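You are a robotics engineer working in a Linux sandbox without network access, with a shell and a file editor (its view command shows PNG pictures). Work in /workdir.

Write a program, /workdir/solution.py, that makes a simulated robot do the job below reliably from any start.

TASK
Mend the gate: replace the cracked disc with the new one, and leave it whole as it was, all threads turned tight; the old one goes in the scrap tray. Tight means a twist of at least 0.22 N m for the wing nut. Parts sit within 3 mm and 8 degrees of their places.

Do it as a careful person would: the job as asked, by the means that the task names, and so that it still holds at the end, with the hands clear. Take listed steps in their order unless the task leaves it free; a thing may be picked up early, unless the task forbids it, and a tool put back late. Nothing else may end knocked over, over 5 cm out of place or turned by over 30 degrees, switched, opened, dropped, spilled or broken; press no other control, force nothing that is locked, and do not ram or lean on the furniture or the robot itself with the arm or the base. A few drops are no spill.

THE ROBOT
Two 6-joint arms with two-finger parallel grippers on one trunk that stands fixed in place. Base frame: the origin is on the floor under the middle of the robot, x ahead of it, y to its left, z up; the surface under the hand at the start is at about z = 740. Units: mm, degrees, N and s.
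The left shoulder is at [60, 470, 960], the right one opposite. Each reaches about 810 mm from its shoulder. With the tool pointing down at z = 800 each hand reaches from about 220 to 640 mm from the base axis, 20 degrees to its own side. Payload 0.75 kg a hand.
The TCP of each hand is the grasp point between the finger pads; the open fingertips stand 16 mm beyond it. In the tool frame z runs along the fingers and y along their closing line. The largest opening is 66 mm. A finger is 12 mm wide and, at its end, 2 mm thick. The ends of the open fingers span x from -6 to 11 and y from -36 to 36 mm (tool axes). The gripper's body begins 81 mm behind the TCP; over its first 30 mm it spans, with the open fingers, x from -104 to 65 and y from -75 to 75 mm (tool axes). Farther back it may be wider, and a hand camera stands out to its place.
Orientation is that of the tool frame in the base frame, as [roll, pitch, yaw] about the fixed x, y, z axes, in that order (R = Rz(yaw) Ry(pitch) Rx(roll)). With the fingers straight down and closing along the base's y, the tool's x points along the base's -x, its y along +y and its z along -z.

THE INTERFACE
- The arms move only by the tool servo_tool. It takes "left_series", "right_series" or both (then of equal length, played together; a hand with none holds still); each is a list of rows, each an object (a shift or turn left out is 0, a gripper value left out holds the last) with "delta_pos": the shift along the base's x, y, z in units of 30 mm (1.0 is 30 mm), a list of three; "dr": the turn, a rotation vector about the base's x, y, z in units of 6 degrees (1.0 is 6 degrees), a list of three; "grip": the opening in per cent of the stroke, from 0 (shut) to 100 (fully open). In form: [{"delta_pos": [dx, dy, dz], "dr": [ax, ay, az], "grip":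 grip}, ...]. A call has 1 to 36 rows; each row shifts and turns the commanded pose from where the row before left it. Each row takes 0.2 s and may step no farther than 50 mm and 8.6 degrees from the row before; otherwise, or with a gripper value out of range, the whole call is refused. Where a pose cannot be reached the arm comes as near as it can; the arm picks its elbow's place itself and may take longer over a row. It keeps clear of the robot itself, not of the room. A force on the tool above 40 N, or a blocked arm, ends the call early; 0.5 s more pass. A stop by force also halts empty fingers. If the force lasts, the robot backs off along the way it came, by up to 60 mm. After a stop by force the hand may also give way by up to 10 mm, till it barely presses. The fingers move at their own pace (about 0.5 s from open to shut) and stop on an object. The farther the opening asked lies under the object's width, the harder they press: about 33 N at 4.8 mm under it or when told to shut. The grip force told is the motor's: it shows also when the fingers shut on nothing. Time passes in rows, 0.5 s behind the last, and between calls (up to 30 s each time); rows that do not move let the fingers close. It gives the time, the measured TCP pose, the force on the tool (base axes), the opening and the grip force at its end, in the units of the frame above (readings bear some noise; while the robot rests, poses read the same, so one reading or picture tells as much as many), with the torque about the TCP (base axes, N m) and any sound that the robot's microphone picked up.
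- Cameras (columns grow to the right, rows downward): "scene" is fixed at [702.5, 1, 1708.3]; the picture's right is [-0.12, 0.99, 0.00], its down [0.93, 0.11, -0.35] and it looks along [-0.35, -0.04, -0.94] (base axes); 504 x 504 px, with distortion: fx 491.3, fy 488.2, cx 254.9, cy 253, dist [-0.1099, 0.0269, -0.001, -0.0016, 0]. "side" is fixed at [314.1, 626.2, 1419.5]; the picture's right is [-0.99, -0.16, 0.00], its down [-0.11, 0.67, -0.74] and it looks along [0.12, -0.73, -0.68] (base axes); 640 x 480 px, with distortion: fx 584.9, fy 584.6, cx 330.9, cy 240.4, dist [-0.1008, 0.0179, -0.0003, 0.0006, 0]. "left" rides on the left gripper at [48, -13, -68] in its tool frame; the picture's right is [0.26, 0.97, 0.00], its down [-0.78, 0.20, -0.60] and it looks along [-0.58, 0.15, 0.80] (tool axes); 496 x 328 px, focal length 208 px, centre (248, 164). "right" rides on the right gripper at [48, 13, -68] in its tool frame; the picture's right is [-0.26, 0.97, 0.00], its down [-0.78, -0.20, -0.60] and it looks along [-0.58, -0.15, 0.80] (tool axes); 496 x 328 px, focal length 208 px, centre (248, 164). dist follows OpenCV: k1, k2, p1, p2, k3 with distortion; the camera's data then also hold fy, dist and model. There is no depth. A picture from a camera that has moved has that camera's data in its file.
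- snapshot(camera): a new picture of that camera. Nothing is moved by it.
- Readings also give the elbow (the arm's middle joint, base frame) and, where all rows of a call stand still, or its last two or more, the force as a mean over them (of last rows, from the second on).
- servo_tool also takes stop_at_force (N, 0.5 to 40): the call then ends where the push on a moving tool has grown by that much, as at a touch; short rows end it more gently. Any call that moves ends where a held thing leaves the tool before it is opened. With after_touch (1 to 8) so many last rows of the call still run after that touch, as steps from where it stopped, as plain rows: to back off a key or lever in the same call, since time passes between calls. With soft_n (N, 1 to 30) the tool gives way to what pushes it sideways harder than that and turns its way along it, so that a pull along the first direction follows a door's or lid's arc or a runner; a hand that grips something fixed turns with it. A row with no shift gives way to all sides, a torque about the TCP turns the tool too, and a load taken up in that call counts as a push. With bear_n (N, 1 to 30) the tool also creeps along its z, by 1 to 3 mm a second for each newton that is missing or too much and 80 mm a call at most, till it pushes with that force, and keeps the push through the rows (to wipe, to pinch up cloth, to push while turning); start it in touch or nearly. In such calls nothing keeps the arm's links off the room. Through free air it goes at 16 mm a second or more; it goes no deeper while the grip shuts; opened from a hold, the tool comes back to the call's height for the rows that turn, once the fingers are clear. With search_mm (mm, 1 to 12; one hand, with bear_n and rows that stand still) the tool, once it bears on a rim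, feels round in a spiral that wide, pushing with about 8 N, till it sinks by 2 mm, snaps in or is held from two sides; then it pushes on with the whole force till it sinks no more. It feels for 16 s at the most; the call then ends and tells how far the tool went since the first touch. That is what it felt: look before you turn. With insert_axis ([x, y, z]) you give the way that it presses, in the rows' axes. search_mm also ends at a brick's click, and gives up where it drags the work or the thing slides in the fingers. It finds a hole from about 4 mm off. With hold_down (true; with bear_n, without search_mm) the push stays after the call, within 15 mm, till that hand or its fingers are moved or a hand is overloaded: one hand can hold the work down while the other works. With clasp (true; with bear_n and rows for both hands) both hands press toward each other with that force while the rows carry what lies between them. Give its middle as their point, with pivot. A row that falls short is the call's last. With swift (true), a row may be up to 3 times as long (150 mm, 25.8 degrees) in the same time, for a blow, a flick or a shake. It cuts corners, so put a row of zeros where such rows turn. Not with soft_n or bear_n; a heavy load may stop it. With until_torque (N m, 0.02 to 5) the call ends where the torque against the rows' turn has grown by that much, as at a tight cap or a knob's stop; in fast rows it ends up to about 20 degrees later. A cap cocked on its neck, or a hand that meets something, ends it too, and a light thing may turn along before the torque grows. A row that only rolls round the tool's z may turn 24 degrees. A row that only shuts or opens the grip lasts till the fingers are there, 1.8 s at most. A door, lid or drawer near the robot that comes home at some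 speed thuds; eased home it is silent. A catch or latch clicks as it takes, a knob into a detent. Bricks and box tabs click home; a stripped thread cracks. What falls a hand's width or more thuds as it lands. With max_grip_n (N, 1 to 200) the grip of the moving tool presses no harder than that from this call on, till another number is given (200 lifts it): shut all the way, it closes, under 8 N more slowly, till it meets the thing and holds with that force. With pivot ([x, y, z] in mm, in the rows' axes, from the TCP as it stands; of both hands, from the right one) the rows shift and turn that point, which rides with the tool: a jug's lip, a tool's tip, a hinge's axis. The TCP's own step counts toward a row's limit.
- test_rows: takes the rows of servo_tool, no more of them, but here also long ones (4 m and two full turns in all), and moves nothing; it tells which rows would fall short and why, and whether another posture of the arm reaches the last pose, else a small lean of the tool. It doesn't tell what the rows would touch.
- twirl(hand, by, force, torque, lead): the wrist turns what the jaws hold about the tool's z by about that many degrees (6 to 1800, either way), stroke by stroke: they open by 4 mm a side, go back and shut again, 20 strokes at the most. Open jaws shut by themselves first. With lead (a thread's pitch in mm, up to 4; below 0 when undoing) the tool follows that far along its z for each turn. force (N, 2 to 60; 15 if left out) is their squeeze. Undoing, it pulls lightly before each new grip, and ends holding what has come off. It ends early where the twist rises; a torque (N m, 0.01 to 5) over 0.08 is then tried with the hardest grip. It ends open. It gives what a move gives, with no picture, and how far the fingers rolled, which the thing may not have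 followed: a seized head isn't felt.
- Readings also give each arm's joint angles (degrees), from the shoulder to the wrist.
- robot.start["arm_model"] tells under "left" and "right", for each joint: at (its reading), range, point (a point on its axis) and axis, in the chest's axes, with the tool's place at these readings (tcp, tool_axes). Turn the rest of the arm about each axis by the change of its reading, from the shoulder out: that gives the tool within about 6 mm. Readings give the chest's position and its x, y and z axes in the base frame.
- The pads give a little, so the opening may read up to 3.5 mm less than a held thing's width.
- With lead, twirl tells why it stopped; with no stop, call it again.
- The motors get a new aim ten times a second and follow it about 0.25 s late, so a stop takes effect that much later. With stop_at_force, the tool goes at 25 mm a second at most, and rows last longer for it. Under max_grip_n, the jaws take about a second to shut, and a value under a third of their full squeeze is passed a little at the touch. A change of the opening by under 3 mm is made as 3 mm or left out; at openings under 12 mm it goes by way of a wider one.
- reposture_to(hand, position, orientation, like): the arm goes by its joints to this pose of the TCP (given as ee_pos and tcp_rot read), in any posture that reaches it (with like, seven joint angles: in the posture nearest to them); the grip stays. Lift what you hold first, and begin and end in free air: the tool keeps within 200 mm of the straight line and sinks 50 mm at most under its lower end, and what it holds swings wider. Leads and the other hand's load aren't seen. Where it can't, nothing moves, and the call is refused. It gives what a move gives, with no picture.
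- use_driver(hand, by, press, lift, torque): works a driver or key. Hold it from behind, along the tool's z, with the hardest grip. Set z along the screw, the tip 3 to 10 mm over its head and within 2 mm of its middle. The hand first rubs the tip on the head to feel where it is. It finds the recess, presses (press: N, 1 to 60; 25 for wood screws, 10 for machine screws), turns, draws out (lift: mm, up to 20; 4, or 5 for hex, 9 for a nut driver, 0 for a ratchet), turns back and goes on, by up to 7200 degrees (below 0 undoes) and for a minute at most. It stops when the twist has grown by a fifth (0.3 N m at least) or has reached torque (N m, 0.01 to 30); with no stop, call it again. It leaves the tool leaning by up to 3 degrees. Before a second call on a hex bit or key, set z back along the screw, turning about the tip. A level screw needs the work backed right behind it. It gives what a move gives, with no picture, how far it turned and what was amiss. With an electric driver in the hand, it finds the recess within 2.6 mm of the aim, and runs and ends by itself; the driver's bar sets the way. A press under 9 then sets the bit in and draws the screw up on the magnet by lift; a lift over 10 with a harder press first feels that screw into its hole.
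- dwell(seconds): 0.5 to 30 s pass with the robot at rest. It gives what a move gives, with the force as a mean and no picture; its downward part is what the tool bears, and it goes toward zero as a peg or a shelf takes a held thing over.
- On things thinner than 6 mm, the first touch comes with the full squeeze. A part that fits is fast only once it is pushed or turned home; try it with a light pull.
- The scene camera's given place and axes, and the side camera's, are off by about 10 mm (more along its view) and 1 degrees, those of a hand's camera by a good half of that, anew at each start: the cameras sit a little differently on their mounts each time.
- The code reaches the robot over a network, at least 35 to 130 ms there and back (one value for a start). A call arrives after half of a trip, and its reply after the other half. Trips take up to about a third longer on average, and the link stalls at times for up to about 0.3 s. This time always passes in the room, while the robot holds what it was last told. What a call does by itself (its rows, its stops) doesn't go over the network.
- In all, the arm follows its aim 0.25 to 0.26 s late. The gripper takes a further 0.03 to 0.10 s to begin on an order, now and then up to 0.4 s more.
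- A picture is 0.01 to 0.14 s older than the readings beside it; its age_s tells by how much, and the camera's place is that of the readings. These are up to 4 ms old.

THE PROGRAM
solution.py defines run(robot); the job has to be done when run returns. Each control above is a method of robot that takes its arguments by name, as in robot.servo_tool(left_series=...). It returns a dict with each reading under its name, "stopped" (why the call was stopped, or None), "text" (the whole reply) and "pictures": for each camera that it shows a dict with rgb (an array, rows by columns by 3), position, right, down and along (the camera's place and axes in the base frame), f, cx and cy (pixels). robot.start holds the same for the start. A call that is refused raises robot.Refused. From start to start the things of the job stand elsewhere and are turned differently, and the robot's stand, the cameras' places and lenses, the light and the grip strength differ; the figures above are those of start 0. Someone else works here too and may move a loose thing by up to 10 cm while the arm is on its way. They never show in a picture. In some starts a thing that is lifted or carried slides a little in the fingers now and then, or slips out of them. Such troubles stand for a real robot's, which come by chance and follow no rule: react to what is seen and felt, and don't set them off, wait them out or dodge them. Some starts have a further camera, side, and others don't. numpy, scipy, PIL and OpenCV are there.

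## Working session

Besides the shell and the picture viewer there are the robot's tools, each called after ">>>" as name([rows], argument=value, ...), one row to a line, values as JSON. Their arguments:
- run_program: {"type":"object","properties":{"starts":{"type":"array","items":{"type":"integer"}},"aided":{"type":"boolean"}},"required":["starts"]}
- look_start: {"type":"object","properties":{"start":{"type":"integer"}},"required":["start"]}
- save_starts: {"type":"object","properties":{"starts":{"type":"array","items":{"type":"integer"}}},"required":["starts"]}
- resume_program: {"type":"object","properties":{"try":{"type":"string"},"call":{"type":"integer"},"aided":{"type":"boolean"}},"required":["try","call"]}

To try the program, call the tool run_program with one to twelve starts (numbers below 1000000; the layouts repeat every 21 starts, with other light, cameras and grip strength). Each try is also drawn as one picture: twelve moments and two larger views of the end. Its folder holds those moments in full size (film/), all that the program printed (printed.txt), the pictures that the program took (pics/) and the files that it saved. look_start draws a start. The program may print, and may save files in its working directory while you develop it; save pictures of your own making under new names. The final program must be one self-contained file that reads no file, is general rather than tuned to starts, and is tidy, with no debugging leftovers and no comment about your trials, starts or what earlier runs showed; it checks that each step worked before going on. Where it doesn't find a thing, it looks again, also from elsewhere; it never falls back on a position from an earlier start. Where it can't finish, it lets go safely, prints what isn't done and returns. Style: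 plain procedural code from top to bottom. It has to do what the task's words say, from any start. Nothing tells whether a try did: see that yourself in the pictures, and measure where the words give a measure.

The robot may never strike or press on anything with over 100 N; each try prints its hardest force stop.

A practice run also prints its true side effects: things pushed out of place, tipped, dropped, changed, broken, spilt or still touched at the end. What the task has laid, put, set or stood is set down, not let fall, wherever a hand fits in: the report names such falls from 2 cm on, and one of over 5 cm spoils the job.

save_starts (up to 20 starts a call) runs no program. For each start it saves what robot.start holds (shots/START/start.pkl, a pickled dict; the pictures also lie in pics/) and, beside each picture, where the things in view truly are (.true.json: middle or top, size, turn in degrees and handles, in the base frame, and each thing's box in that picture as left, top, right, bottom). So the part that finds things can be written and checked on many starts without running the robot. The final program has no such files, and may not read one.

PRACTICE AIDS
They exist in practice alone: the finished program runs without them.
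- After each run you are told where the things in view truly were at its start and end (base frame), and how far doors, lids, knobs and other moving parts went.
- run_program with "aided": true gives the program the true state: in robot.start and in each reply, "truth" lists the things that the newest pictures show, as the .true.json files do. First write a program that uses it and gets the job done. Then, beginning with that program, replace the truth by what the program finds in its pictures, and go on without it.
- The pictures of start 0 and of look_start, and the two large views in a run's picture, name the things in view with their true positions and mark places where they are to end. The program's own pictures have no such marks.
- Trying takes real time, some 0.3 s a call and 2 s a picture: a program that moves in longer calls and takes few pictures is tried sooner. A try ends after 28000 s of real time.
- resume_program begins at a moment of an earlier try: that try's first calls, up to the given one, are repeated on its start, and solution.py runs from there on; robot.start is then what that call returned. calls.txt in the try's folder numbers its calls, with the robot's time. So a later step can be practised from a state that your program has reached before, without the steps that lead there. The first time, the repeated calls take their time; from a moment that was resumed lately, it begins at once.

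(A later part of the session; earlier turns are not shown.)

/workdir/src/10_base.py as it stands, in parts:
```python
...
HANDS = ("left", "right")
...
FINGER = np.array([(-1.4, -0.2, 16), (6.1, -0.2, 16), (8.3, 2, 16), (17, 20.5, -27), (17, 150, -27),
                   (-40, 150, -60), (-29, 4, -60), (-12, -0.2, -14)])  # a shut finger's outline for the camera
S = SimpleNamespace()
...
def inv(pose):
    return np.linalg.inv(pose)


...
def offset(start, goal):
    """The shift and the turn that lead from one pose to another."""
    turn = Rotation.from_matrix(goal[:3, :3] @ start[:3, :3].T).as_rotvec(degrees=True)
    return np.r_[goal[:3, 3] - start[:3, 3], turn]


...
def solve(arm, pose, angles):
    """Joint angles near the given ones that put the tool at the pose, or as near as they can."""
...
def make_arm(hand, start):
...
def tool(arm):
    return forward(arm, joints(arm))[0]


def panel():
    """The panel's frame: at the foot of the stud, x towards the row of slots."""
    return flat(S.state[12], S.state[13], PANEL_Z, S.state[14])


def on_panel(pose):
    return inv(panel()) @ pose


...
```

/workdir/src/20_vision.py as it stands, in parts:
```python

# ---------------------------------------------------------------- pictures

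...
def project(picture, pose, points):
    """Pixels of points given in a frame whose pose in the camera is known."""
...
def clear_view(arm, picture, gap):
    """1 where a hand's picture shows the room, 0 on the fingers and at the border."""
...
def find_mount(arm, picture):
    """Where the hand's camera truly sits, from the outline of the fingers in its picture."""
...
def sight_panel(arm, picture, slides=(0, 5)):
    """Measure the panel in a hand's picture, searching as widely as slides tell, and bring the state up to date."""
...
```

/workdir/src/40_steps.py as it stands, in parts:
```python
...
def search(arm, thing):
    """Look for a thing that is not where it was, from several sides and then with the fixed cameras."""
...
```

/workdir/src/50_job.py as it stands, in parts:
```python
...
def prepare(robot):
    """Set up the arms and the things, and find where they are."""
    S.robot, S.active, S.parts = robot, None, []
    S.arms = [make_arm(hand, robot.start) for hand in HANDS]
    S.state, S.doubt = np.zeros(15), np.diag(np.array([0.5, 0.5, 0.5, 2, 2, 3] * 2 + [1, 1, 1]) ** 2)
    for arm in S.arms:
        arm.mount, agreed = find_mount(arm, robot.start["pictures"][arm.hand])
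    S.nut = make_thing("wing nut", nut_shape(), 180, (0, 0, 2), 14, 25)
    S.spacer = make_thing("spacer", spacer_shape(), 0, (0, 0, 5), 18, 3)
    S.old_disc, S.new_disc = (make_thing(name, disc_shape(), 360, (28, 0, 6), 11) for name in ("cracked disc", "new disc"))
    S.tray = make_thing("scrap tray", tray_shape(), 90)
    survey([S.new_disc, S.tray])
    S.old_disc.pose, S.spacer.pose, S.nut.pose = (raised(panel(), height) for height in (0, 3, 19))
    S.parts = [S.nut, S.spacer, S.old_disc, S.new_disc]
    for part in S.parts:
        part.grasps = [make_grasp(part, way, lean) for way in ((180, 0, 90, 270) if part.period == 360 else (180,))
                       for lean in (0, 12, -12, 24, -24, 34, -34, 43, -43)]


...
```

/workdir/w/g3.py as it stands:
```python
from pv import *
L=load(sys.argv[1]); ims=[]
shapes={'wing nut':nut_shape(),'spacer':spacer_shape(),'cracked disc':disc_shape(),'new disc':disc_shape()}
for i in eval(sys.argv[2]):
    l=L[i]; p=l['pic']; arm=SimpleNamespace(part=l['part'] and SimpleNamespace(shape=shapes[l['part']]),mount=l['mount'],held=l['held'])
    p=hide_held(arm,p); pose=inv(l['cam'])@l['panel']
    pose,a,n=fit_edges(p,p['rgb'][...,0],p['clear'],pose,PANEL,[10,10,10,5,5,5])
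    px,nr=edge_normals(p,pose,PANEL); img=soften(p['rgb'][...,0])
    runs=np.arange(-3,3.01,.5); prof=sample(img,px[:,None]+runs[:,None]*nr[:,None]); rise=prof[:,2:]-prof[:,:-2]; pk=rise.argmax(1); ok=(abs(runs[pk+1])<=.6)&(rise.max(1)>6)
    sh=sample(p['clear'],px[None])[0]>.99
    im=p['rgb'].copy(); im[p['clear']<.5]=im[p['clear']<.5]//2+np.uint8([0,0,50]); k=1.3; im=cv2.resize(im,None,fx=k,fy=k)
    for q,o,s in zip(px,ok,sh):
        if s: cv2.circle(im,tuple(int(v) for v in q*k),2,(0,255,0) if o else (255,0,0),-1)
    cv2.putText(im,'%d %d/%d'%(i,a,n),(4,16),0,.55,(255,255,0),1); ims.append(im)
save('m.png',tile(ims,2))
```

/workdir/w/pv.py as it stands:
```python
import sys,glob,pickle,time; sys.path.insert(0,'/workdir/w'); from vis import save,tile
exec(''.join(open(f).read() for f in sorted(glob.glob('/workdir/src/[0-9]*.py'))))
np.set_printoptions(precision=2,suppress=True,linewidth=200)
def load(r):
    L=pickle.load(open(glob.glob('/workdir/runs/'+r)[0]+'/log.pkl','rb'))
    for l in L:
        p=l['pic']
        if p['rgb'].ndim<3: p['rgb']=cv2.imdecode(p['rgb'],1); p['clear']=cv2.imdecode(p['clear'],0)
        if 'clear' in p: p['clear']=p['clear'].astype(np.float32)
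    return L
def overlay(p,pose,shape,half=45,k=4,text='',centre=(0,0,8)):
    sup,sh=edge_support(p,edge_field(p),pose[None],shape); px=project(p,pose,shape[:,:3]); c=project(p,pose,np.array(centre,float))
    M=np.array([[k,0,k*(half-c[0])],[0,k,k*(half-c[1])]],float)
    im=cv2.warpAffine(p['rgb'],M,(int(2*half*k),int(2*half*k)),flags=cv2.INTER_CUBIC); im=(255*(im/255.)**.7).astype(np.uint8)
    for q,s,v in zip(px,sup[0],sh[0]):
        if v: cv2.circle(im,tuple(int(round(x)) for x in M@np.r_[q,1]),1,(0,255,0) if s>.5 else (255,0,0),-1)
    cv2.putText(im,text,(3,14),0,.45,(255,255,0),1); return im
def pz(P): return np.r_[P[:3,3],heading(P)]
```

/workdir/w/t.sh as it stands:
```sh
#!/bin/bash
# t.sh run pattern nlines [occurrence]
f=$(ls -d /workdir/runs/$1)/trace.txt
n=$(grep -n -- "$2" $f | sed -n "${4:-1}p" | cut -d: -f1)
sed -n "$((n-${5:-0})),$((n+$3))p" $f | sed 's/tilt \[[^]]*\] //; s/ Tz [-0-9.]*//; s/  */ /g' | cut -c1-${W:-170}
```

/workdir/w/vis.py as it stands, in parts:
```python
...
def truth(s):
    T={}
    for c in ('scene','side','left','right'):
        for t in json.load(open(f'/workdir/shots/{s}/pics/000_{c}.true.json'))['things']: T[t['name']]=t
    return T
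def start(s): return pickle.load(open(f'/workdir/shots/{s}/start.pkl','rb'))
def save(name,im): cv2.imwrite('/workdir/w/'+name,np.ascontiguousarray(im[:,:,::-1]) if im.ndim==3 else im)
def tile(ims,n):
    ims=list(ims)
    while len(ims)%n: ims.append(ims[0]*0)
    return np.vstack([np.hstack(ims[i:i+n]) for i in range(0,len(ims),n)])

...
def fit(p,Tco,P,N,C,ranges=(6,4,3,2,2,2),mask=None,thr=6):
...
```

```bash
cd /workdir && for s in 1 2 3 5 9 17; do echo "start $s"; python - $s <<'E'
import re,sys
out=[];last=None
for l in open(f'runs/022_start{sys.argv[1]}/trace.txt'):
    if l.startswith('==') and l.split()[1] in('find_panel','undo_nut','do_up_nut','take','thread_on','draw_off','set_down'): last=l.split()[1][:4]+l.split()[2][0]
    m=re.search(r'watch \d+ \+ .*?\[(.*?)\] TW (\S+) (\S+) \d+ y(\S+)',l)
    if m and last:
        e=list(map(float,m[1].split())); t=list(map(float,m.groups()[1:]))
        out.append('%s %d,%d,%d(e%.0f,%.0f,%.0f)'%(last,*t,*[a-b for a,b in zip(e,t)])); last=None
print(' '.join(out[:22]))
E
done; cd w; python g3.py 022_start3 "[57,60,59,58]"
```

```text
start 1
findl 364,-39,-89(e1,-8,-3) undol 364,-39,-89(e1,-8,-2) takel 362,-35,-88(e0,-7,-2) drawl 362,-35,-88(e-0,-6,-2) set_l 362,-35,-88(e0,-7,-2) takel 362,-35,-88(e1,-8,-2) drawl 362,-35,-88(e2,-8,-2) set_l 363,-36,-89(e2,-8,-1) findr 363,-36,-89(e3,4,-5) taker 363,-36,-89(e-1,5,1) drawr 363,-36,-89(e-1,5,1) findl 363,-37,-89(e3,-9,-1) takel 363,-37,-89(e3,-8,-1) set_l 363,-37,-89(e3,-8,-1) findr 363,-37,-89(e2,7,1) taker 363,-37,-89(e2,6,1) threr 363,-37,-89(e1,5,1) findl 363,-36,-89(e4,-8,-1) takel 363,-36,-89(e3,-8,-1) threl 363,-36,-89(e3,-9,-1) takel 363,-37,-89(e4,-8,-1) threl 363,-37,-89(e3,-8,-1)
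start 2
findr 347,-119,-100(e-7,5,2) undor 347,-119,-100(e-7,4,1) taker 344,-126,-100(e-7,4,1) drawr 344,-126,-100(e-6,4,1) set_r 344,-126,-100(e-6,4,1) taker 344,-126,-100(e-7,4,1) drawr 344,-126,-100(e-6,5,1) set_r 345,-126,-100(e-2,4,1) taker 345,-126,-100(e-6,4,1) drawr 345,-126,-100(e-6,5,1) findl 346,-125,-100(e-3,0,1) set_l 346,-125,-100(e-9,-3,-3) findr 346,-125,-100(e-6,5,0) taker 346,-125,-100(e-5,5,0) threr 346,-125,-100(e-7,4,0) taker 347,-121,-101(e-3,3,2) threr 347,-121,-101(e-5,4,2) taker 347,-121,-101(e-7,4,1) threr 347,-121,-101(e-7,5,1) do_ur 347,-121,-101(e-7,5,1)
start 3
findl 441,-35,-78(e-11,-4,-1) undol 441,-35,-78(e-11,-4,-0) takel 433,-20,-77(e-12,-4,-1) set_l 431,-19,-77(e-11,-4,-1) takel 431,-19,-77(e-10,-4,-0) drawl 431,-19,-77(e-10,-4,-0) set_l 431,-18,-77(e-10,-5,-0) findr 431,-18,-77(e2,-6,2) taker 431,-18,-77(e4,-6,0) drawr 431,-18,-77(e4,-5,0) findl 431,-18,-77(e-9,-4,-0) takel 431,-18,-77(e-9,-4,-0) findl 431,-18,-77(e-10,-6,-0) findl 431,-18,-77(e-2,-7,-0) findl 431,-18,-77(e1,-6,0) findl 431,-18,-77(e-4,-2,1) findl 431,-18,-77(e-0,-2,1) findl 431,-18,-77(e-6,-0,1) findl 431,-18,-77(e-6,1,1) findl 431,-18,-77(e-5,1,1) findl 431,-18,-77(e-7,2,1) findl 431,-18,-77(e-5,1,1)
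start 5
findl 441,3,-78(e-11,-6,1) undol 441,3,-78(e-11,-6,1) takel 437,7,-77(e-11,-5,-0) drawl 437,7,-77(e-11,-5,-0) set_l 437,7,-77(e-11,-5,-0) takel 438,8,-77(e-10,-7,-0) drawl 438,8,-77(e-10,-7,-0) set_l 438,8,-77(e-11,-6,-0) findr 438,8,-77(e-14,12,0) taker 438,8,-77(e-15,11,1) drawr 438,8,-77(e-15,12,1) findl 438,8,-77(e-10,-5,-0) threl 438,8,-77(e-10,-5,-0) takel 438,9,-77(e-11,-6,-0) threl 438,9,-77(e-11,-6,-0) takel 441,5,-78(e-11,-6,-0) threl 441,5,-78(e-11,-6,-0) do_ul 440,5,-77(e-11,-6,-1)
start 9
findr 483,-158,-88(e5,-11,1) undor 483,-158,-88(e6,-14,-2) taker 474,-168,-86(e5,-14,-2) drawr 473,-168,-86(e6,-14,-1) set_r 472,-169,-86(e6,-14,-1) taker 472,-169,-86(e6,-14,-1) drawr 471,-169,-86(e6,-14,-1) set_r 469,-174,-84(e6,-13,-2) taker 469,-174,-84(e6,-13,-2) drawr 469,-174,-84(e6,-13,-2) findl 465,-178,-83(e11,5,3) takel 465,-178,-83(e-0,-4,-2) set_l 465,-178,-83(e-1,-4,-2) findr 465,-178,-83(e8,-13,-1) threr 465,-178,-83(e6,-13,-1) taker 468,-173,-84(e6,-13,-1) threr 468,-173,-84(e6,-13,-1) taker 468,-171,-84(e7,-14,-2) threr 468,-171,-84(e7,-14,-2) do_ur 467,-172,-84(e8,-14,-1)
start 17
findl 429,-39,-70(e-16,-8,-1) undol 429,-39,-70(e-16,-8,-2) takel 419,-21,-69(e-18,-7,-1) set_l 417,-18,-69(e-15,-8,-2) takel 417,-18,-69(e-15,-9,-1) drawl 417,-18,-69(e-15,-8,-1) set_l 413,-13,-68(e-13,-9,-1) findr 413,-13,-68(e-15,12,-1) taker 413,-13,-68(e-16,13,2) drawr 413,-13,-68(e-16,14,2)
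```

View /workdir/w/m.png

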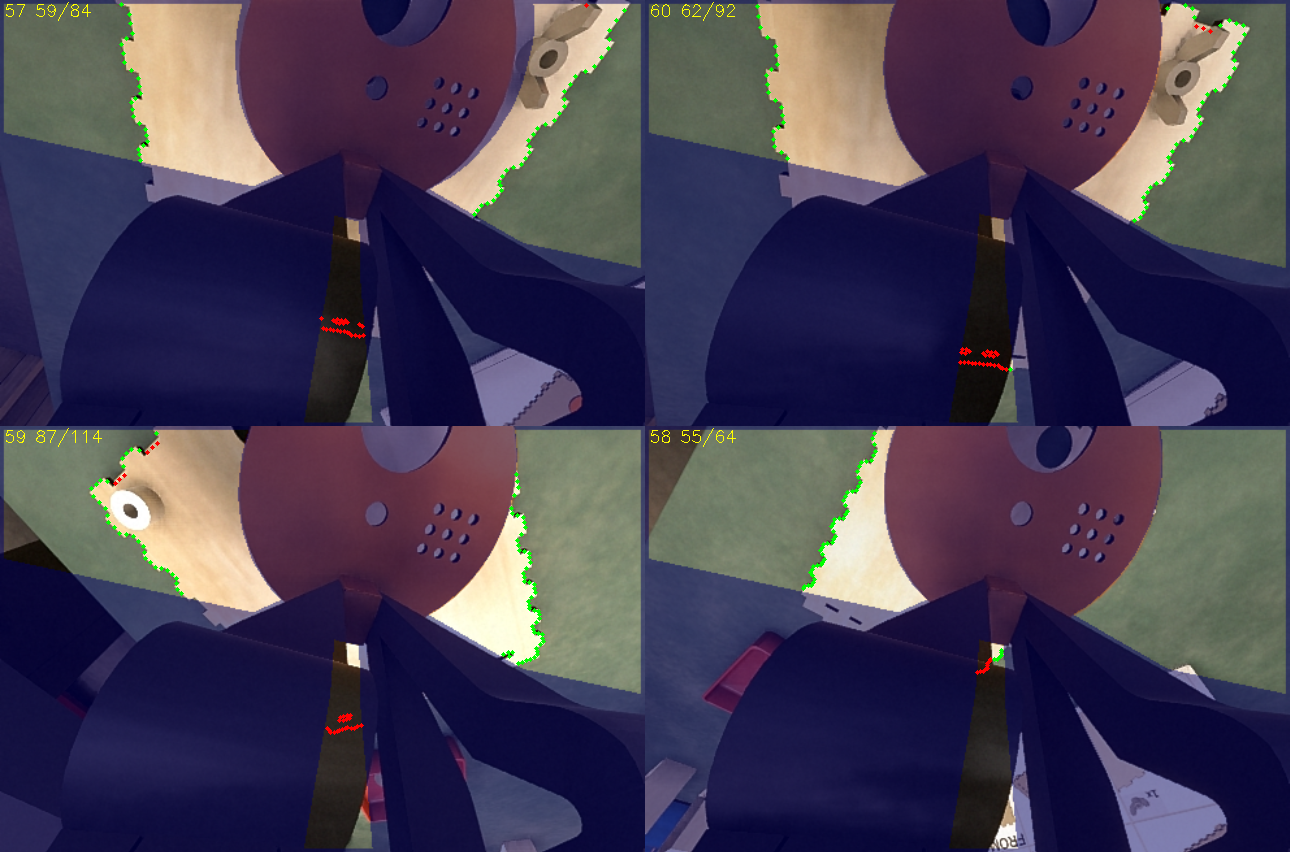

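```bash
cd /workdir/w && cat > g4.py <<'E'
from pv import *
from vis import start,truth
E=[]
for s in range(40):
    d=start(s); T=truth(s); t=T['cracked disc']
    for h in HANDS:
        S.parts=[]; S.arms=[make_arm(x,d) for x in HANDS]; a=S.arms[HANDS.index(h)]
        p=dict(d['pictures'][h]); a.mount,n=find_mount(a,p); p['clear']=clear_view(a,p,66)
        S.state=np.r_[np.zeros(12),t['centre'][:2],t['yaw']]; P=panel(); read=tool(a); S.doubt=np.diag(np.r_[[.5,.5,.5,2,2,3]*2,15,15,2]**2)
        if not sight_panel(a,p,(20,20)) or S.fit[1]<130: continue
        true=P@on_panel(tool(a)); o=offset(read,true); b=solve(a,true,a.angles)-a.angles
        E.append(np.r_[o,b]); 
        if s<9: print(s,h[0],o,b)
E=np.array(E); print(E.mean(0),E.std(0),sep='\n'); print(np.corrcoef(E[:,6:].T))
E
python g4.py
```

```text
0 l [ 0.89 -1.77  0.16  1.58 -2.23 -1.57] [ 1.26  0.31 -0.46 -2.74  0.06 -0.13]
0 r [ 0.74  1.06  0.4  -0.47 -1.3   3.15] [ 0.61 -0.06  0.02 -1.34 -0.4  -2.5 ]
1 l [-5.32 -6.46  2.35 -3.54  0.36  3.53] [-0.06 -1.48  1.68  2.49 -2.79  3.18]
1 r [-2.2   4.32  1.55  2.77  0.21  5.56] [-0.47 -0.8   0.88  2.41 -1.4  -6.39]
2 r [-2.23 -0.94  0.54  0.98  1.36 -2.14] [-0.88 -0.04 -0.05  1.58  0.76  0.87]
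3 l [0.88 7.86 2.23 1.   2.69 1.13] [-1.46  0.55 -1.15  1.43  3.08 -0.49]
3 r [ 5.51  0.89 -0.36 -1.34 -1.56 -1.97] [ 0.37  1.04 -1.32 -2.01  0.7   2.08]
4 l [ 3.65  4.73  2.14  1.89  0.49 -3.71] [-0.37  1.03 -1.77 -0.95  2.47 -4.21]
4 r [-2.07  4.03  0.92  2.15  0.12 -5.1 ] [-0.19 -0.77  0.94  1.67 -1.59  4.77]
5 l [ 1.55  6.13  2.82 -0.19  2.93 -0.66] [-1.84  0.9  -1.65  1.93  2.95 -2.58]
5 r [-4.8  -1.5   0.95  1.73  3.73 -1.6 ] [-1.53 -0.15  0.13  3.98  1.07  0.03]
6 l [ 2.6  -0.78  2.11  1.14 -0.57  0.69] [ 0.37  0.86 -1.52 -1.16  1.18  0.94]
6 r [ 1.28 -2.08  1.72 -0.91  0.49 -3.55] [-0.25  0.51 -1.08 -0.11  1.6   3.32]
7 l [ 1.37 -4.69 -0.16  1.71 -3.23 -3.88] [ 1.67  0.66 -0.98 -3.66 -0.21 -2.46]
7 r [ 0.96  0.78  0.99  0.57 -0.78 -1.69] [ 0.04 -0.43  0.4  -0.09 -0.93  1.73]
8 l [ 3.96  2.56  0.66  1.48 -0.41 -1.71] [-0.1   0.8  -1.29 -1.14  1.55 -1.99]
8 r [-1.42  1.47  1.51  2.43  2.42  2.13] [-1.41 -0.1  -0.09  3.41 -0.   -3.19]
[-0.1   0.63  1.    0.72  0.36 -0.16 -0.22  0.1  -0.3   0.5   0.25 -0.59]
[3.07 3.94 1.06 1.79 1.98 2.49 1.03 0.82 1.12 2.37 1.67 2.52]
[[ 1.    0.14 -0.11 -0.86 -0.32  0.25]
 [ 0.14  1.   -0.98 -0.59  0.85 -0.17]
 [-0.11 -0.98  1.    0.56 -0.88  0.18]
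 [-0.86 -0.59  0.56  1.   -0.18 -0.14]
 [-0.32  0.85 -0.88 -0.18  1.   -0.26]
 [ 0.25 -0.17  0.18 -0.14 -0.26  1.  ]]
```

```bash
cd /workdir && W=150 w/t.sh 022_start3 ">>>" 6 1 42
```

```text
 335 #287 travel l [30.0 -0.7 51.2] yaw 179 gap 10.8 Fz -0.7 part [0.4 -0.6 44.6 -0.2 0.2]
 watch 57 NO (12, 59, 84) [421.5 -21.1 -77.0] TW 431 -18 740 y-77 t0 q0.90/1.08 at [1.7 -0.2 41.0 0.6 5.7] T -1 0 36 y0 t7
== find_panel left
 339 #290 travel l [41.2 -17.8 145.9] yaw -157 gap 10.8 Fz -1.6 part [15.1 -28.6 135.6 24.5 5.6]
 watch 58 + (20, 55, 64) [421.0 -23.5 -77.1] TW 431 -18 740 y-77 t0 q1.04/1.08 at [13.3 -27.2 136.7 24.7 6.0] T 13 -28 131 y24 t8
 344 #293 travel l [43.1 4.7 81.1] yaw 134 gap 10.8 Fz -2.8 part [23.7 25.4 70.9 -45.0 5.5]
 watch 59 + (0, 87, 114) [421.2 -23.0 -77.1] TW 431 -18 740 y-77 t0 q1.08/1.11 at [24.2 25.0 71.1 -44.9 5.6] T 24 27 66 y-46 t7
 348 #296 travel l [25.3 -3.5 46.4] yaw 179 gap 10.8 Fz -2.2 part [-4.0 -2.4 39.4 -0.1 0.8]
 watch 60 NO (12, 62, 92) [421.2 -23.0 -77.1] TW 431 -18 740 y-77 t0 q1.21/1.22 at [-4.0 -2.3 39.5 -0.3 0.8] T -4 -3 39 y-1 t1
== find_panel left
 352 #299 travel l [38.0 -19.4 139.9] yaw -157 gap 10.8 Fz -4.3 part [11.8 -30.4 129.8 24.6 5.6]
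 watch 61 + (20, 59, 71) [429.2 -25.3 -77.3] TW 431 -18 740 y-77 t0 q0.98/1.03 at [10.1 -34.9 128.5 24.4 6.2] T 11 -31 125 y24 t7
 356 #302 travel l [36.6 1.6 82.4] yaw 135 gap 10.8 Fz -0.5 part [16.9 22.1 72.2 -44.6 5.6]
 watch 62 + (0, 86, 112) [425.1 -22.2 -76.7] TW 431 -18 740 y-77 t0 q1.07/1.10 at [19.1 26.6 73.1 -44.3 5.8] T 19 28 67 y-45 t7
 360 #305 travel l [29.2 -2.4 47.2] yaw 179 gap 10.8 Fz -0.1 part [-0.0 -1.3 40.0 -0.2 0.3]
 watch 63 NO (12, 59, 90) [425.1 -22.2 -76.7] TW 431 -18 740 y-77 t0 q1.22/1.21 at [0.0 -1.2 40.1 -0.3 0.3] T -0 -2 40 y-1 t1
== find_panel left
 364 #308 travel l [36.8 -20.9 144.1] yaw -157 gap 10.8 Fz -4.3 part [10.7 -31.8 133.9 24.4 5.8]
 watch 64 + (20, 57, 71) [431.9 -24.0 -76.9] TW 431 -18 740 y-77 t0 q1.03/1.05 at [8.9 -36.3 133.0 24.6 6.2] T 10 -33 129 y24 t7
 369 #311 travel l [38.1 2.2 81.1] yaw 134 gap 10.8 Fz -2.2 part [18.6 22.7 70.8 -44.6 5.8]
 watch 65 + (0, 88, 111) [427.6 -20.7 -76.2] TW 431 -18 740 y-77 t0 q1.08/1.12 at [20.6 27.2 71.8 -44.5 6.2] T 20 28 65 y-46 t8
 372 #314 travel l [29.8 -0.7 50.2] yaw 179 gap 10.8 Fz -0.5 part [0.6 0.5 43.0 -0.1 0.0]
 watch 66 NO (12, 58, 87) [427.6 -20.7 -76.2] TW 431 -18 740 y-77 t0 q1.20/1.18 at [0.6 0.5 43.1 -0.3 0.1] T 1 0 43 y-1 t1
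== find_panel left
 377 #317 travel l [37.5 -17.8 144.5] yaw -157 gap 10.8 Fz 2.3 part [11.4 -28.5 134.1 24.2 6.3]
 watch 67 + (20, 59, 73) [427.3 -19.8 -76.1] TW 431 -18 740 y-77 t0 q1.01/1.04 at [11.5 -29.2 133.8 24.0 6.1] T 11 -29 129 y23 t7
 381 #320 travel l [42.4 6.3 81.9] yaw 134 gap 10.8 Fz -2.2 part [23.3 27.2 71.9 -45.5 5.6]
 watch 68 + (0, 82, 107) [426.2 -19.1 -75.9] TW 431 -18 740 y-77 t0 q1.04/1.08 at [23.3 28.0 72.3 -45.1 5.8] T 22 29 67 y-46 t7
 385 #323 travel l [25.6 -2.3 44.3] yaw 179 gap 10.8 Fz -0.3 part [-3.7 -1.1 37.7 -0.1 1.0]
 watch 69 NO (12, 61, 90) [426.2 -19.1 -75.9] TW 431 -18 740 y-77 t0 q1.26/1.25 at [-3.7 -1.0 37.7 -0.3 1.2] T -4 -2 37 y-1 t0
== find_panel left
 389 #326 travel l [38.3 -17.8 140.5] yaw -157 gap 10.8 Fz 1.4 part [12.0 -28.5 130.4 24.1 5.9]
 watch 70 + (20, 58, 74) [430.8 -20.3 -76.1] TW 431 -18 740 y-77 t0 q1.02/1.06 at [11.0 -31.5 129.3 24.1 6.2] T 12 -29 125 y23 t7
 394 #329 travel l [41.0 4.5 80.0] yaw 134 gap 10.8 Fz 1.4 part [21.8 25.3 69.9 -45.4 5.7]
 watch 71 + (0, 87, 111) [428.1 -18.7 -75.7] TW 431 -18 740 y-77 t0 q1.05/1.09 at [22.6 28.3 70.5 -45.2 6.0] T 22 29 65 y-46 t7
 398 #332 travel l [25.7 -2.1 45.1] yaw 179 gap 10.8 Fz 0.0 part [-3.6 -0.8 38.4 -0.2 0.9]
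 watch 72 NO (12, 62, 92) [428.1 -18.7 -75.7] TW 431 -18 740 y-77 t0 q1.24/1.24 at [-3.6 -0.8 38.4 -0.4 1.0] T -3 -1 38 y-1 t0
== find_panel left
 402 #335 travel l [38.7 -17.4 145.1] yaw -158 gap 10.8 Fz -0.6 part [12.3 -27.8 134.9 23.6 6.2]
 watch 73 + (20, 62, 74) [425.5 -18.1 -75.6] TW 431 -18 740 y-77 t0 q1.02/1.02 at [13.2 -26.5 134.5 23.7 7.0] T 13 -28 127 y23 t9
 406 #338 travel l [45.4 8.2 77.5] yaw 133 gap 10.8 Fz 0.4 part [26.5 29.1 66.8 -45.9 6.7]
 watch 74 + (0, 88, 113) [426.1 -18.0 -75.6] TW 431 -18 740 y-77 t0 q1.03/1.05 at [26.2 27.7 66.3 -45.7 7.4] T 25 29 59 y-47 t9
 >>> None | left hand out of reach, approached as far as the arm can: row 20 (row 20: the arm would meet the robot's body; short by 7.0 mm and 0.0 deg
 >>> None | left hand out of reach, approached as far as the arm can: row 1 (row 1: the arm would meet the robot's body; short by 47.0 mm and 1.0 degr
 >>> None | left hand out of reach, approached as far as the arm can: row 1 (row 1: the arm would meet the robot's body; short by 43.0 mm and 2.0 degr
 413 #342 glide l [-279.0 -139.9 16.8] yaw 164 gap 10.8 Fz -4.6 part [-306.3 -132.0 7.3 -14.4 5.0]
 watch 75 NO (5, 0, 51) [426.1 -18.0 -75.6] TW 431 -18 740 y-77 t0 q1.10/1.32 at [-307.6 -131.2 8.5 -15.5 1.9] T -302 -136 9 y-16 t2
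 417 #345 lift l [-275.0 -138.0 45.9] yaw 164 gap 10.9 Fz -8.2 part [-303.4 -129.3 37.1 -15.7 1.0]
 424 #347 travel l [32.3 -0.2 53.9] yaw 180 gap 10.9 Fz -1.5 part [2.8 0.5 44.2 0.3 0.9]
```

```bash
cd /workdir/w && cat > g5.py <<'E'
from pv import *
ims=[]
for r,idx in (('022_start17',(49,51,53)),('022_start1',(47,49,50)),('021_start0',(46,48)),('022_start3',(57,))):
    L=load(r)
    for i in idx:
        l=L[i]; p=l['pic']; im=p['rgb'].copy()
        for side in (1,-1):
            for poly,c in ((FINGER,(0,255,0)),(np.array([(-1.4,-.2,16),(6.1,-.2,16),(11,-.2,-8),(24,-.2,-22),(24,-.2,-50),(-29,-.2,-60)]),(255,255,0))):
                cv2.polylines(im,[np.int32(project(p,inv(l['mount']),(poly+[0,l['gap']/2,0])*[1,side,1]))],True,c,1)
        ims.append((255*(im/255.)**.6).astype(np.uint8))
save('m.png',tile(ims,3))
E
python g5.py
```

```text
(no output)
```

View /workdir/w/m.png

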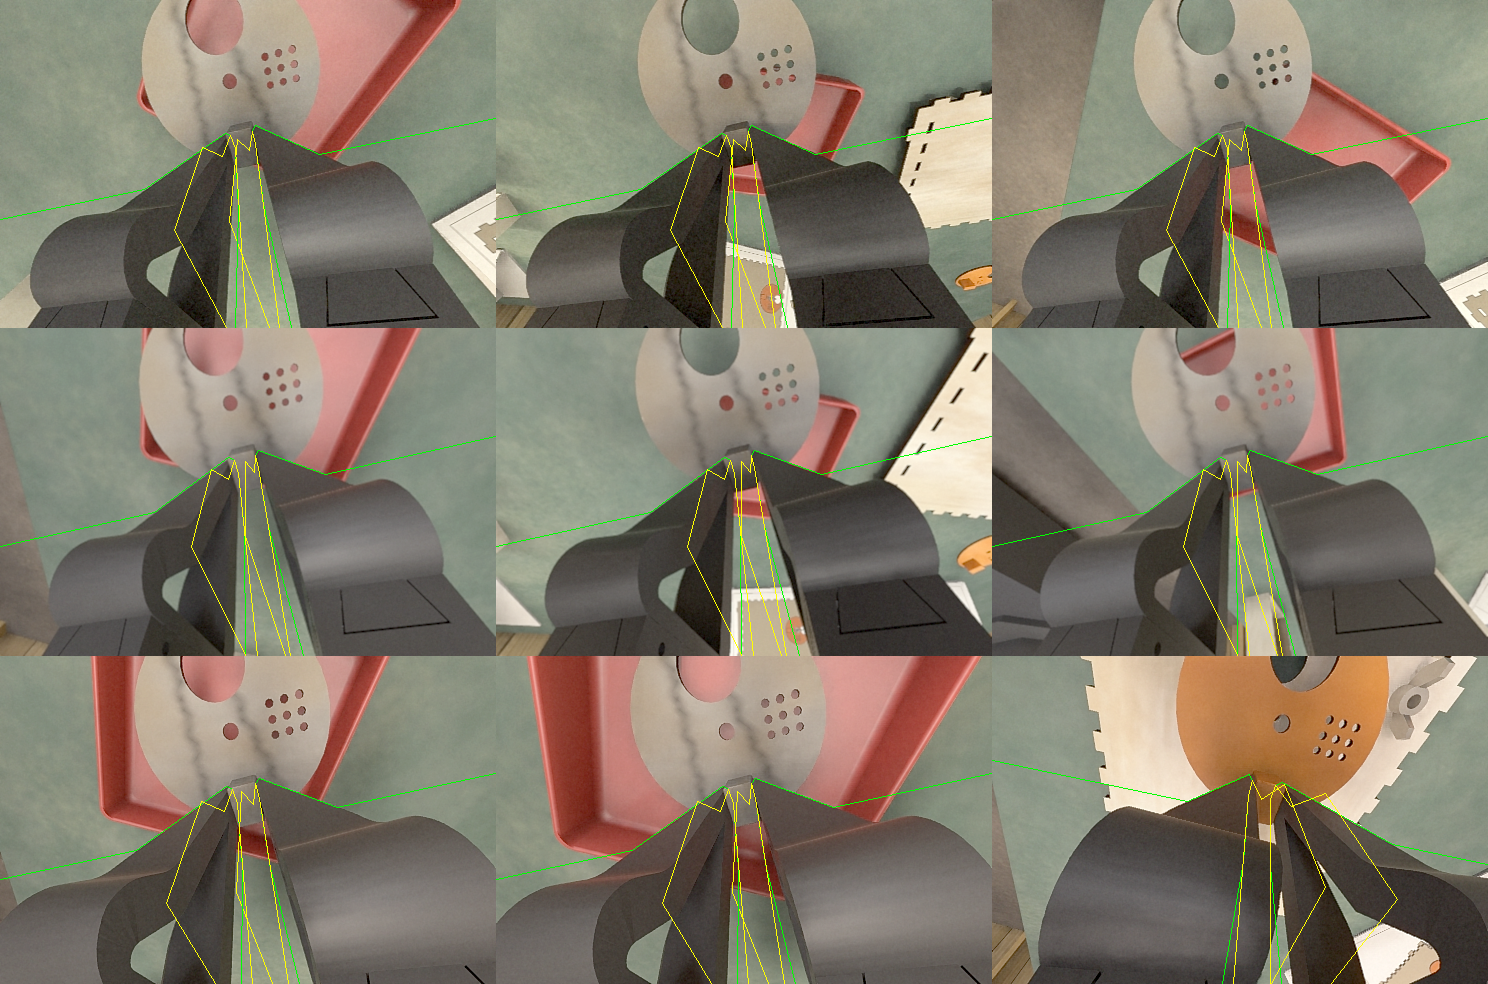

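```bash
cd /workdir; ls; ls src w; wc -l src/*.py; cat mk.sh; cat src/10_base.py
```

```text
mk.sh
pics
runs
shots
solution.py
src
src_bak1
start0
w
src:
10_base.py
20_vision.py
30_parts.py
35_survey.py
38_plan.py
40_steps.py
50_job.py
x1.py
x10.py
x11.py
x12.py
x2.py
x3.py
x4.py
x5.py
x6.py
x7.py
x8.py
x9.py
x_common.py

w:
a1.py
a2.py
a3.py
a4.py
a5.py
a6.py
a7.py
a8.py
b1.py
b2.py
b3.py
b4.py
b5.py
c1.py
c2.py
c3.py
c4.py
d1.py
d2.py
d3.py
d4.py
e1.py
f1.py
fing.py
fing2.py
g1.py
g2.py
g3.py
g4.py
g5.py
kin.py
l2.py
l3.py
list.py
m.png
m2.png
mounts.pkl
p.sh
pv.py
res3.pkl
res4.pkl
shots.py
t.sh
t1.py
t2.py
views.pkl
views2.pkl
vis.py
  321 src/10_base.py
  210 src/20_vision.py
  156 src/30_parts.py
   90 src/35_survey.py
  158 src/38_plan.py
  309 src/40_steps.py
   87 src/50_job.py
   12 src/x1.py
   41 src/x10.py
   16 src/x11.py
    2 src/x12.py
   17 src/x2.py
   21 src/x3.py
   22 src/x4.py
   40 src/x5.py
   14 src/x6.py
   25 src/x7.py
   46 src/x8.py
   44 src/x9.py
   83 src/x_common.py
 1714 total
#!/bin/bash
cd /workdir; cat src/[0-9]*.py src/x_common.py src/$1.py > solution.py
"""Replace the cracked entrance disc on the hive panel. Lengths are in mm, angles in degrees."""
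from types import SimpleNamespace

import cv2
import numpy as np
from scipy.spatial.transform import Rotation

HANDS = ("left", "right")
JOINTS = [0, 1, 3, 4, 5, 6]
SAG = np.array([0.0, -1.46, -0.35, 0.0, 0.0, 0.0])  # of each joint, the shoulder's at 500 mm reach
PLAY = np.array([0.12, 1.2, 0.48, 0.13, 0.24, 0.15])  # half the dead band, likewise
STIFFNESS = np.array([1.5, 3.0, 2.5, 0.3, 0.6, 0.3])  # N m per degree
TABLE_Z = 740.0
PANEL_Z = 757.0
STUD_TOP = 29.0  # above the panel
TIP = np.array([0.0, 0.0, 16.0])  # the end of the fingers, in the tool's frame
WRIST = np.array([0.0, 0.0, -200.0])
FINGER = np.array([(-1.4, -0.2, 16), (6.1, -0.2, 16), (8.3, 2, 16), (17, 20.5, -27), (17, 150, -27),
                   (-40, 150, -60), (-29, 4, -60), (-12, -0.2, -14)])  # a shut finger's outline for the camera
S = SimpleNamespace()


class Trouble(Exception):
    """A step that could not be done."""


class Slipped(Exception):
    """The held part has left the fingers."""


# ---------------------------------------------------------------- frames

def frame(rotation=np.eye(3), place=(0, 0, 0)):
    pose = np.eye(4)
    pose[:3, :3], pose[:3, 3] = rotation, place
    return pose


def frames(rotations, places):
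    poses = np.tile(np.eye(4), (len(places), 1, 1))
    poses[:, :3, :3], poses[:, :3, 3] = rotations, places
    return poses


def rot(vector):
    return Rotation.from_rotvec(vector, degrees=True).as_matrix()


def flat(x, y, z, yaw=0.0):
    return frame(rot([0, 0, yaw]), (x, y, z))


def inv(pose):
    return np.linalg.inv(pose)


def carry(pose, points):
    return np.asarray(points, float) @ pose[:3, :3].T + pose[:3, 3]


def carry_all(poses, points):
    return points @ poses[:, :3, :3].transpose(0, 2, 1) + poses[:, None, :3, 3]


def raised(pose, height):
    return flat(0, 0, height) @ pose


def heading(pose):
    return np.degrees(np.arctan2(pose[..., 1, 0], pose[..., 0, 0]))


def wrap(angle, period=360.0):
    return (angle + period / 2) % period - period / 2


def offset(start, goal):
    """The shift and the turn that lead from one pose to another."""
    turn = Rotation.from_matrix(goal[:3, :3] @ start[:3, :3].T).as_rotvec(degrees=True)
    return np.r_[goal[:3, 3] - start[:3, 3], turn]


def nudge(step):
    return frame(rot(step[3:6]), step[:3])


def upright(x, y, z, yaw):
    """The tool pointing down, its camera side towards the heading yaw."""
    return flat(x, y, z, yaw) @ frame(rot([180, 0, 0]))


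# ---------------------------------------------------------------- arm model

def forward(arm, angles):
    """Tool pose and Jacobian (per degree) at these joint angles."""
    pose, axes, points = arm.chest, [], []
    for axis, point, turn, angle in zip(arm.axes, arm.points, arm.axes * (angles - arm.at)[:, None], angles):
        axes.append(pose[:3, :3] @ axis)
        points.append(carry(pose, point))
        spin = cv2.Rodrigues(np.radians(turn))[0]
        pose = pose @ frame(spin, point - spin @ point)
    pose = pose @ arm.tool
    return pose, np.vstack([np.radians(np.cross(axes, pose[:3, 3] - points)).T, np.transpose(axes)])


def solve(arm, pose, angles):
    """Joint angles near the given ones that put the tool at the pose, or as near as they can."""
    for _ in range(40):
        here, jacobian = forward(arm, angles)
        miss = offset(here, pose)
        if np.abs(miss).max() < 0.003:
            break
        step = np.linalg.solve(jacobian.T @ jacobian + 0.003 * np.eye(6), jacobian.T @ miss)
        angles = angles + step * min(1, 25 / np.abs(step).max())
        angles[2] = max(angles[2], 3.0)
    return angles


def solve_fine(arm, pose, angles, point, kept=(1,)):
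    """As solve, but with some joints kept still, and minding one point of the tool more than its tilt."""
    weights = np.array([1, 1, 0.02 if 2 in kept else 1, 0.15, 0.15, 0.15])
    for _ in range(5):
        here, jacobian = forward(arm, angles)
        jacobian[:3] += np.cross(np.radians(jacobian[3:].T), here[:3, :3] @ point).T
        jacobian[:, kept] = 0
        miss = np.r_[carry(pose, point) - carry(here, point), offset(here, pose)[3:]]
        angles = angles + np.linalg.lstsq(jacobian * weights[:, None], miss * weights, rcond=1e-6)[0]
    return angles


def posture(arm, pose):
    """The elbow-up joint angles for a true tool pose."""
    angles = arm.at.copy()
    angles[5] += wrap(heading(pose) - heading(arm.tool)) * arm.side
    angles = solve(arm, pose, angles)
    angles[5] = wrap(angles[5])
    return angles


def home(arm, pose):
    """The tool's heading above this pose at which the wrist is not rolled."""
    return np.degrees(np.arctan2(*(arm.shoulder - pose[:3, 3])[1::-1]))


def read_pose(reply, hand):
    turn = Rotation.from_euler("xyz", reply[hand + "_tcp_rot"], degrees=True).as_matrix()
    return frame(turn, reply[hand + "_ee_pos"])


def make_arm(hand, start):
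    model = start["arm_model"][hand]
    axes = np.array(model["axis"], float)[JOINTS]
    arm = SimpleNamespace(
        hand=hand,
        side=1 if hand == "left" else -1,
        chest=frame(place=start["chest position"]),
        axes=axes / np.linalg.norm(axes, axis=1)[:, None],
        points=np.array(model["point"], float)[JOINTS],
        at=np.array(model["at"], float)[JOINTS],
        tool=frame(Rotation.from_matrix(np.transpose(model["tool_axes"])).as_matrix(), model["tcp"]),
        gap=start[hand + "_finger_gap"],
        part=None,
    )
    down = arm.axes[5] * np.sign(arm.axes[5] @ arm.tool[:3, 2])
    arm.tool[:3, :3] = rot(np.degrees(np.cross(arm.tool[:3, 2], down))) @ arm.tool[:3, :3]
    arm.tool[:3, 3] = arm.points[5] + down * (down @ (arm.tool[:3, 3] - arm.points[5]))
    arm.shoulder = carry(arm.chest, arm.points[1])
    arm.angles = solve(arm, read_pose(start, hand), arm.at)
    arm.aim = arm.angles.copy()
    arm.span = slice(0, 6) if hand == "left" else slice(6, 12)
    return arm


def bend(arm):
    """By how much the joints truly stand off their readings."""
    return S.state[arm.span]


def joints(arm):
    return arm.angles + bend(arm)


def tool(arm):
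    return forward(arm, joints(arm))[0]


def panel():
    """The panel's frame: at the foot of the stud, x towards the row of slots."""
    return flat(S.state[12], S.state[13], PANEL_Z, S.state[14])


def on_panel(pose):
    return inv(panel()) @ pose


# ---------------------------------------------------------------- motion

def note(reply):
    """Take in the readings of a reply."""
    S.reply = reply
    for arm in S.arms:
        arm.angles = solve(arm, read_pose(reply, arm.hand), np.array(reply[arm.hand + "_joint angles"])[JOINTS])
        arm.gap = reply[arm.hand + "_finger_gap"]
    return reply


def send(arm, rows):
    """Play rows; False if they were stopped."""
    for first in range(0, len(rows), 36):
        stopped = note(S.robot.servo_tool(**{arm.hand + "_series": rows[first:first + 36]}))["stopped"]
        if stopped:
            swing_to(arm, tool(arm))
        if arm.part and arm.gap < arm.width / 2:
            raise Slipped
        if stopped:
            return False
    return True


def rows_to(arm, aim):
    """Rows that take the commanded pose to these joint angles."""
    row = offset(forward(arm, arm.aim)[0], forward(arm, aim)[0])
    parts = int(max(np.linalg.norm(row[:3]) / 48, np.linalg.norm(row[3:]) / 8.4)) + 1
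    arm.aim = aim
    return [{"delta_pos": list(row[:3] / 30 / parts), "dr": list(row[3:] / 6 / parts)} for _ in range(parts)]


def aim_for(arm, angles, lead):
    """The aim that holds a true posture; lead, -1 to 1 for each joint, is its place in the dead band."""
    load = np.ones(6)
    load[1] = np.hypot(*(carry(forward(arm, angles)[0], WRIST) - arm.shoulder)[:2]) / 500
    return angles - bend(arm) + (SAG + lead * PLAY) * load


def lead_now(arm):
    middle = aim_for(arm, joints(arm), 0)
    return (arm.aim - middle) / (aim_for(arm, joints(arm), 1) - middle)


def drive(arm, postures, gap=None, insist=1.0):
    """Run through true postures, leading each joint by its dead band, or by more if it has stuck."""
    rows, last, lead = [], joints(arm), np.clip(lead_now(arm), -insist, insist)
    for angles in postures:
        push = 12 * (angles - last) / np.minimum(PLAY * 2, 0.6)
        ahead = np.clip(lead + push, np.minimum(lead, -1), np.maximum(lead, 1))
        if not rows and abs(ahead[1] - lead[1]) > 0.7:
            rows += rows_to(arm, aim_for(arm, last, ahead))
        rows += rows_to(arm, aim_for(arm, angles, ahead))
        last, lead = angles, ahead
    if gap is not None:
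        rows[0]["grip"] = gap / 0.66
    return send(arm, rows)


def relax(arm):
    """Aim the shoulder at the middle of its dead band, where it does not creep."""
    lead = np.clip(lead_now(arm), -1, 1) * [1, 0, 1, 1, 1, 1]
    send(arm, rows_to(arm, aim_for(arm, joints(arm), lead)))


def swing_to(arm, goal):
    """Go by the joints to a pose in free air; this also tells the commanded pose anew."""
    aim = aim_for(arm, posture(arm, goal), 0)
    pose = forward(arm, aim)[0]
    note(S.robot.reposture_to(hand=arm.hand, position=list(pose[:3, 3]), like=list(np.insert(aim, 2, 0.0)),
                              orientation=list(Rotation.from_matrix(pose[:3, :3]).as_euler("xyz", degrees=True))))
    arm.aim = aim


def glide(arm, goal, point=TIP, pace=4.0, level=0.0, tilt=2.0, insist=1.0):
    """Take a point of the tool along a straight line to where the goal has it.

    The stiff shoulder is spared where that leaves the tool within tilt; a height within level is let be."""
    angles, start = joints(arm), tool(arm)
    shift, turn = carry(goal, point) - carry(start, point), offset(start, goal)[3:]
    for kept in ((1, 2), (1,), ())[int(abs(shift[2]) >= level):]:
        reached = forward(arm, solve_fine(arm, goal, angles, point, kept))[0]
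        if np.linalg.norm(offset(reached, goal)[3:]) < tilt:
            break
    count = int(max(np.linalg.norm(shift) / pace, np.linalg.norm(turn) / 8)) + 1
    postures = []
    for share in np.arange(1, count + 1) / count:
        pose = frame(rot(share * turn) @ start[:3, :3])
        pose[:3, 3] = carry(start, point) + share * shift - carry(pose, point)
        angles = solve_fine(arm, pose, angles, point, kept)
        postures.append(angles)
    drive(arm, postures + postures[-1:] * (not kept), insist=insist)
    if not kept:
        relax(arm)


def settle(arm, goal, point=TIP, within=0.7, level=2.0, tries=12):
    """Glide until the point is at its place: sideways within so many mm, in height within level."""
    for attempt in range(tries):
        miss = carry(goal, point) - carry(tool(arm), point)
        ease = 1 + attempt / tries
        if np.hypot(*miss[:2]) < within * ease and abs(miss[2]) < level * ease:
            return True
        glide(arm, goal, point, level=level, insist=2.0 if attempt else 1.0)
    return False


def press(arm, force):
    """Aim the joints so that the tool pushes straight down with about this force."""
    extra = np.degrees(forward(arm, joints(arm))[1][2]) * -force / 1000 / STIFFNESS
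    step = (aim_for(arm, joints(arm), np.clip(8 * extra / PLAY, -1, 1)) + extra - arm.aim) / 4
    return send(arm, sum((rows_to(arm, arm.aim + step) for _ in range(4)), []))


def roll(arm, by, pace=23.0):
    """Turn the hand about its own axis, anticlockwise seen from above."""
    count = int(abs(by) / pace) + 1
    axis = -forward(arm, arm.aim)[0][:3, 2]
    arm.aim = arm.aim + np.eye(6)[5] * by * arm.side
    return send(arm, [{"dr": list(axis * by / count / 6)}] * count)


def grip(arm, gap):
    """Set the opening. The panel may be pushed about a little by whatever the fingers do."""
    S.doubt[12:, 12:] += np.diag([2.0, 2.0, 1.5]) ** 2
    send(arm, [{"grip": gap / 0.66}])
```

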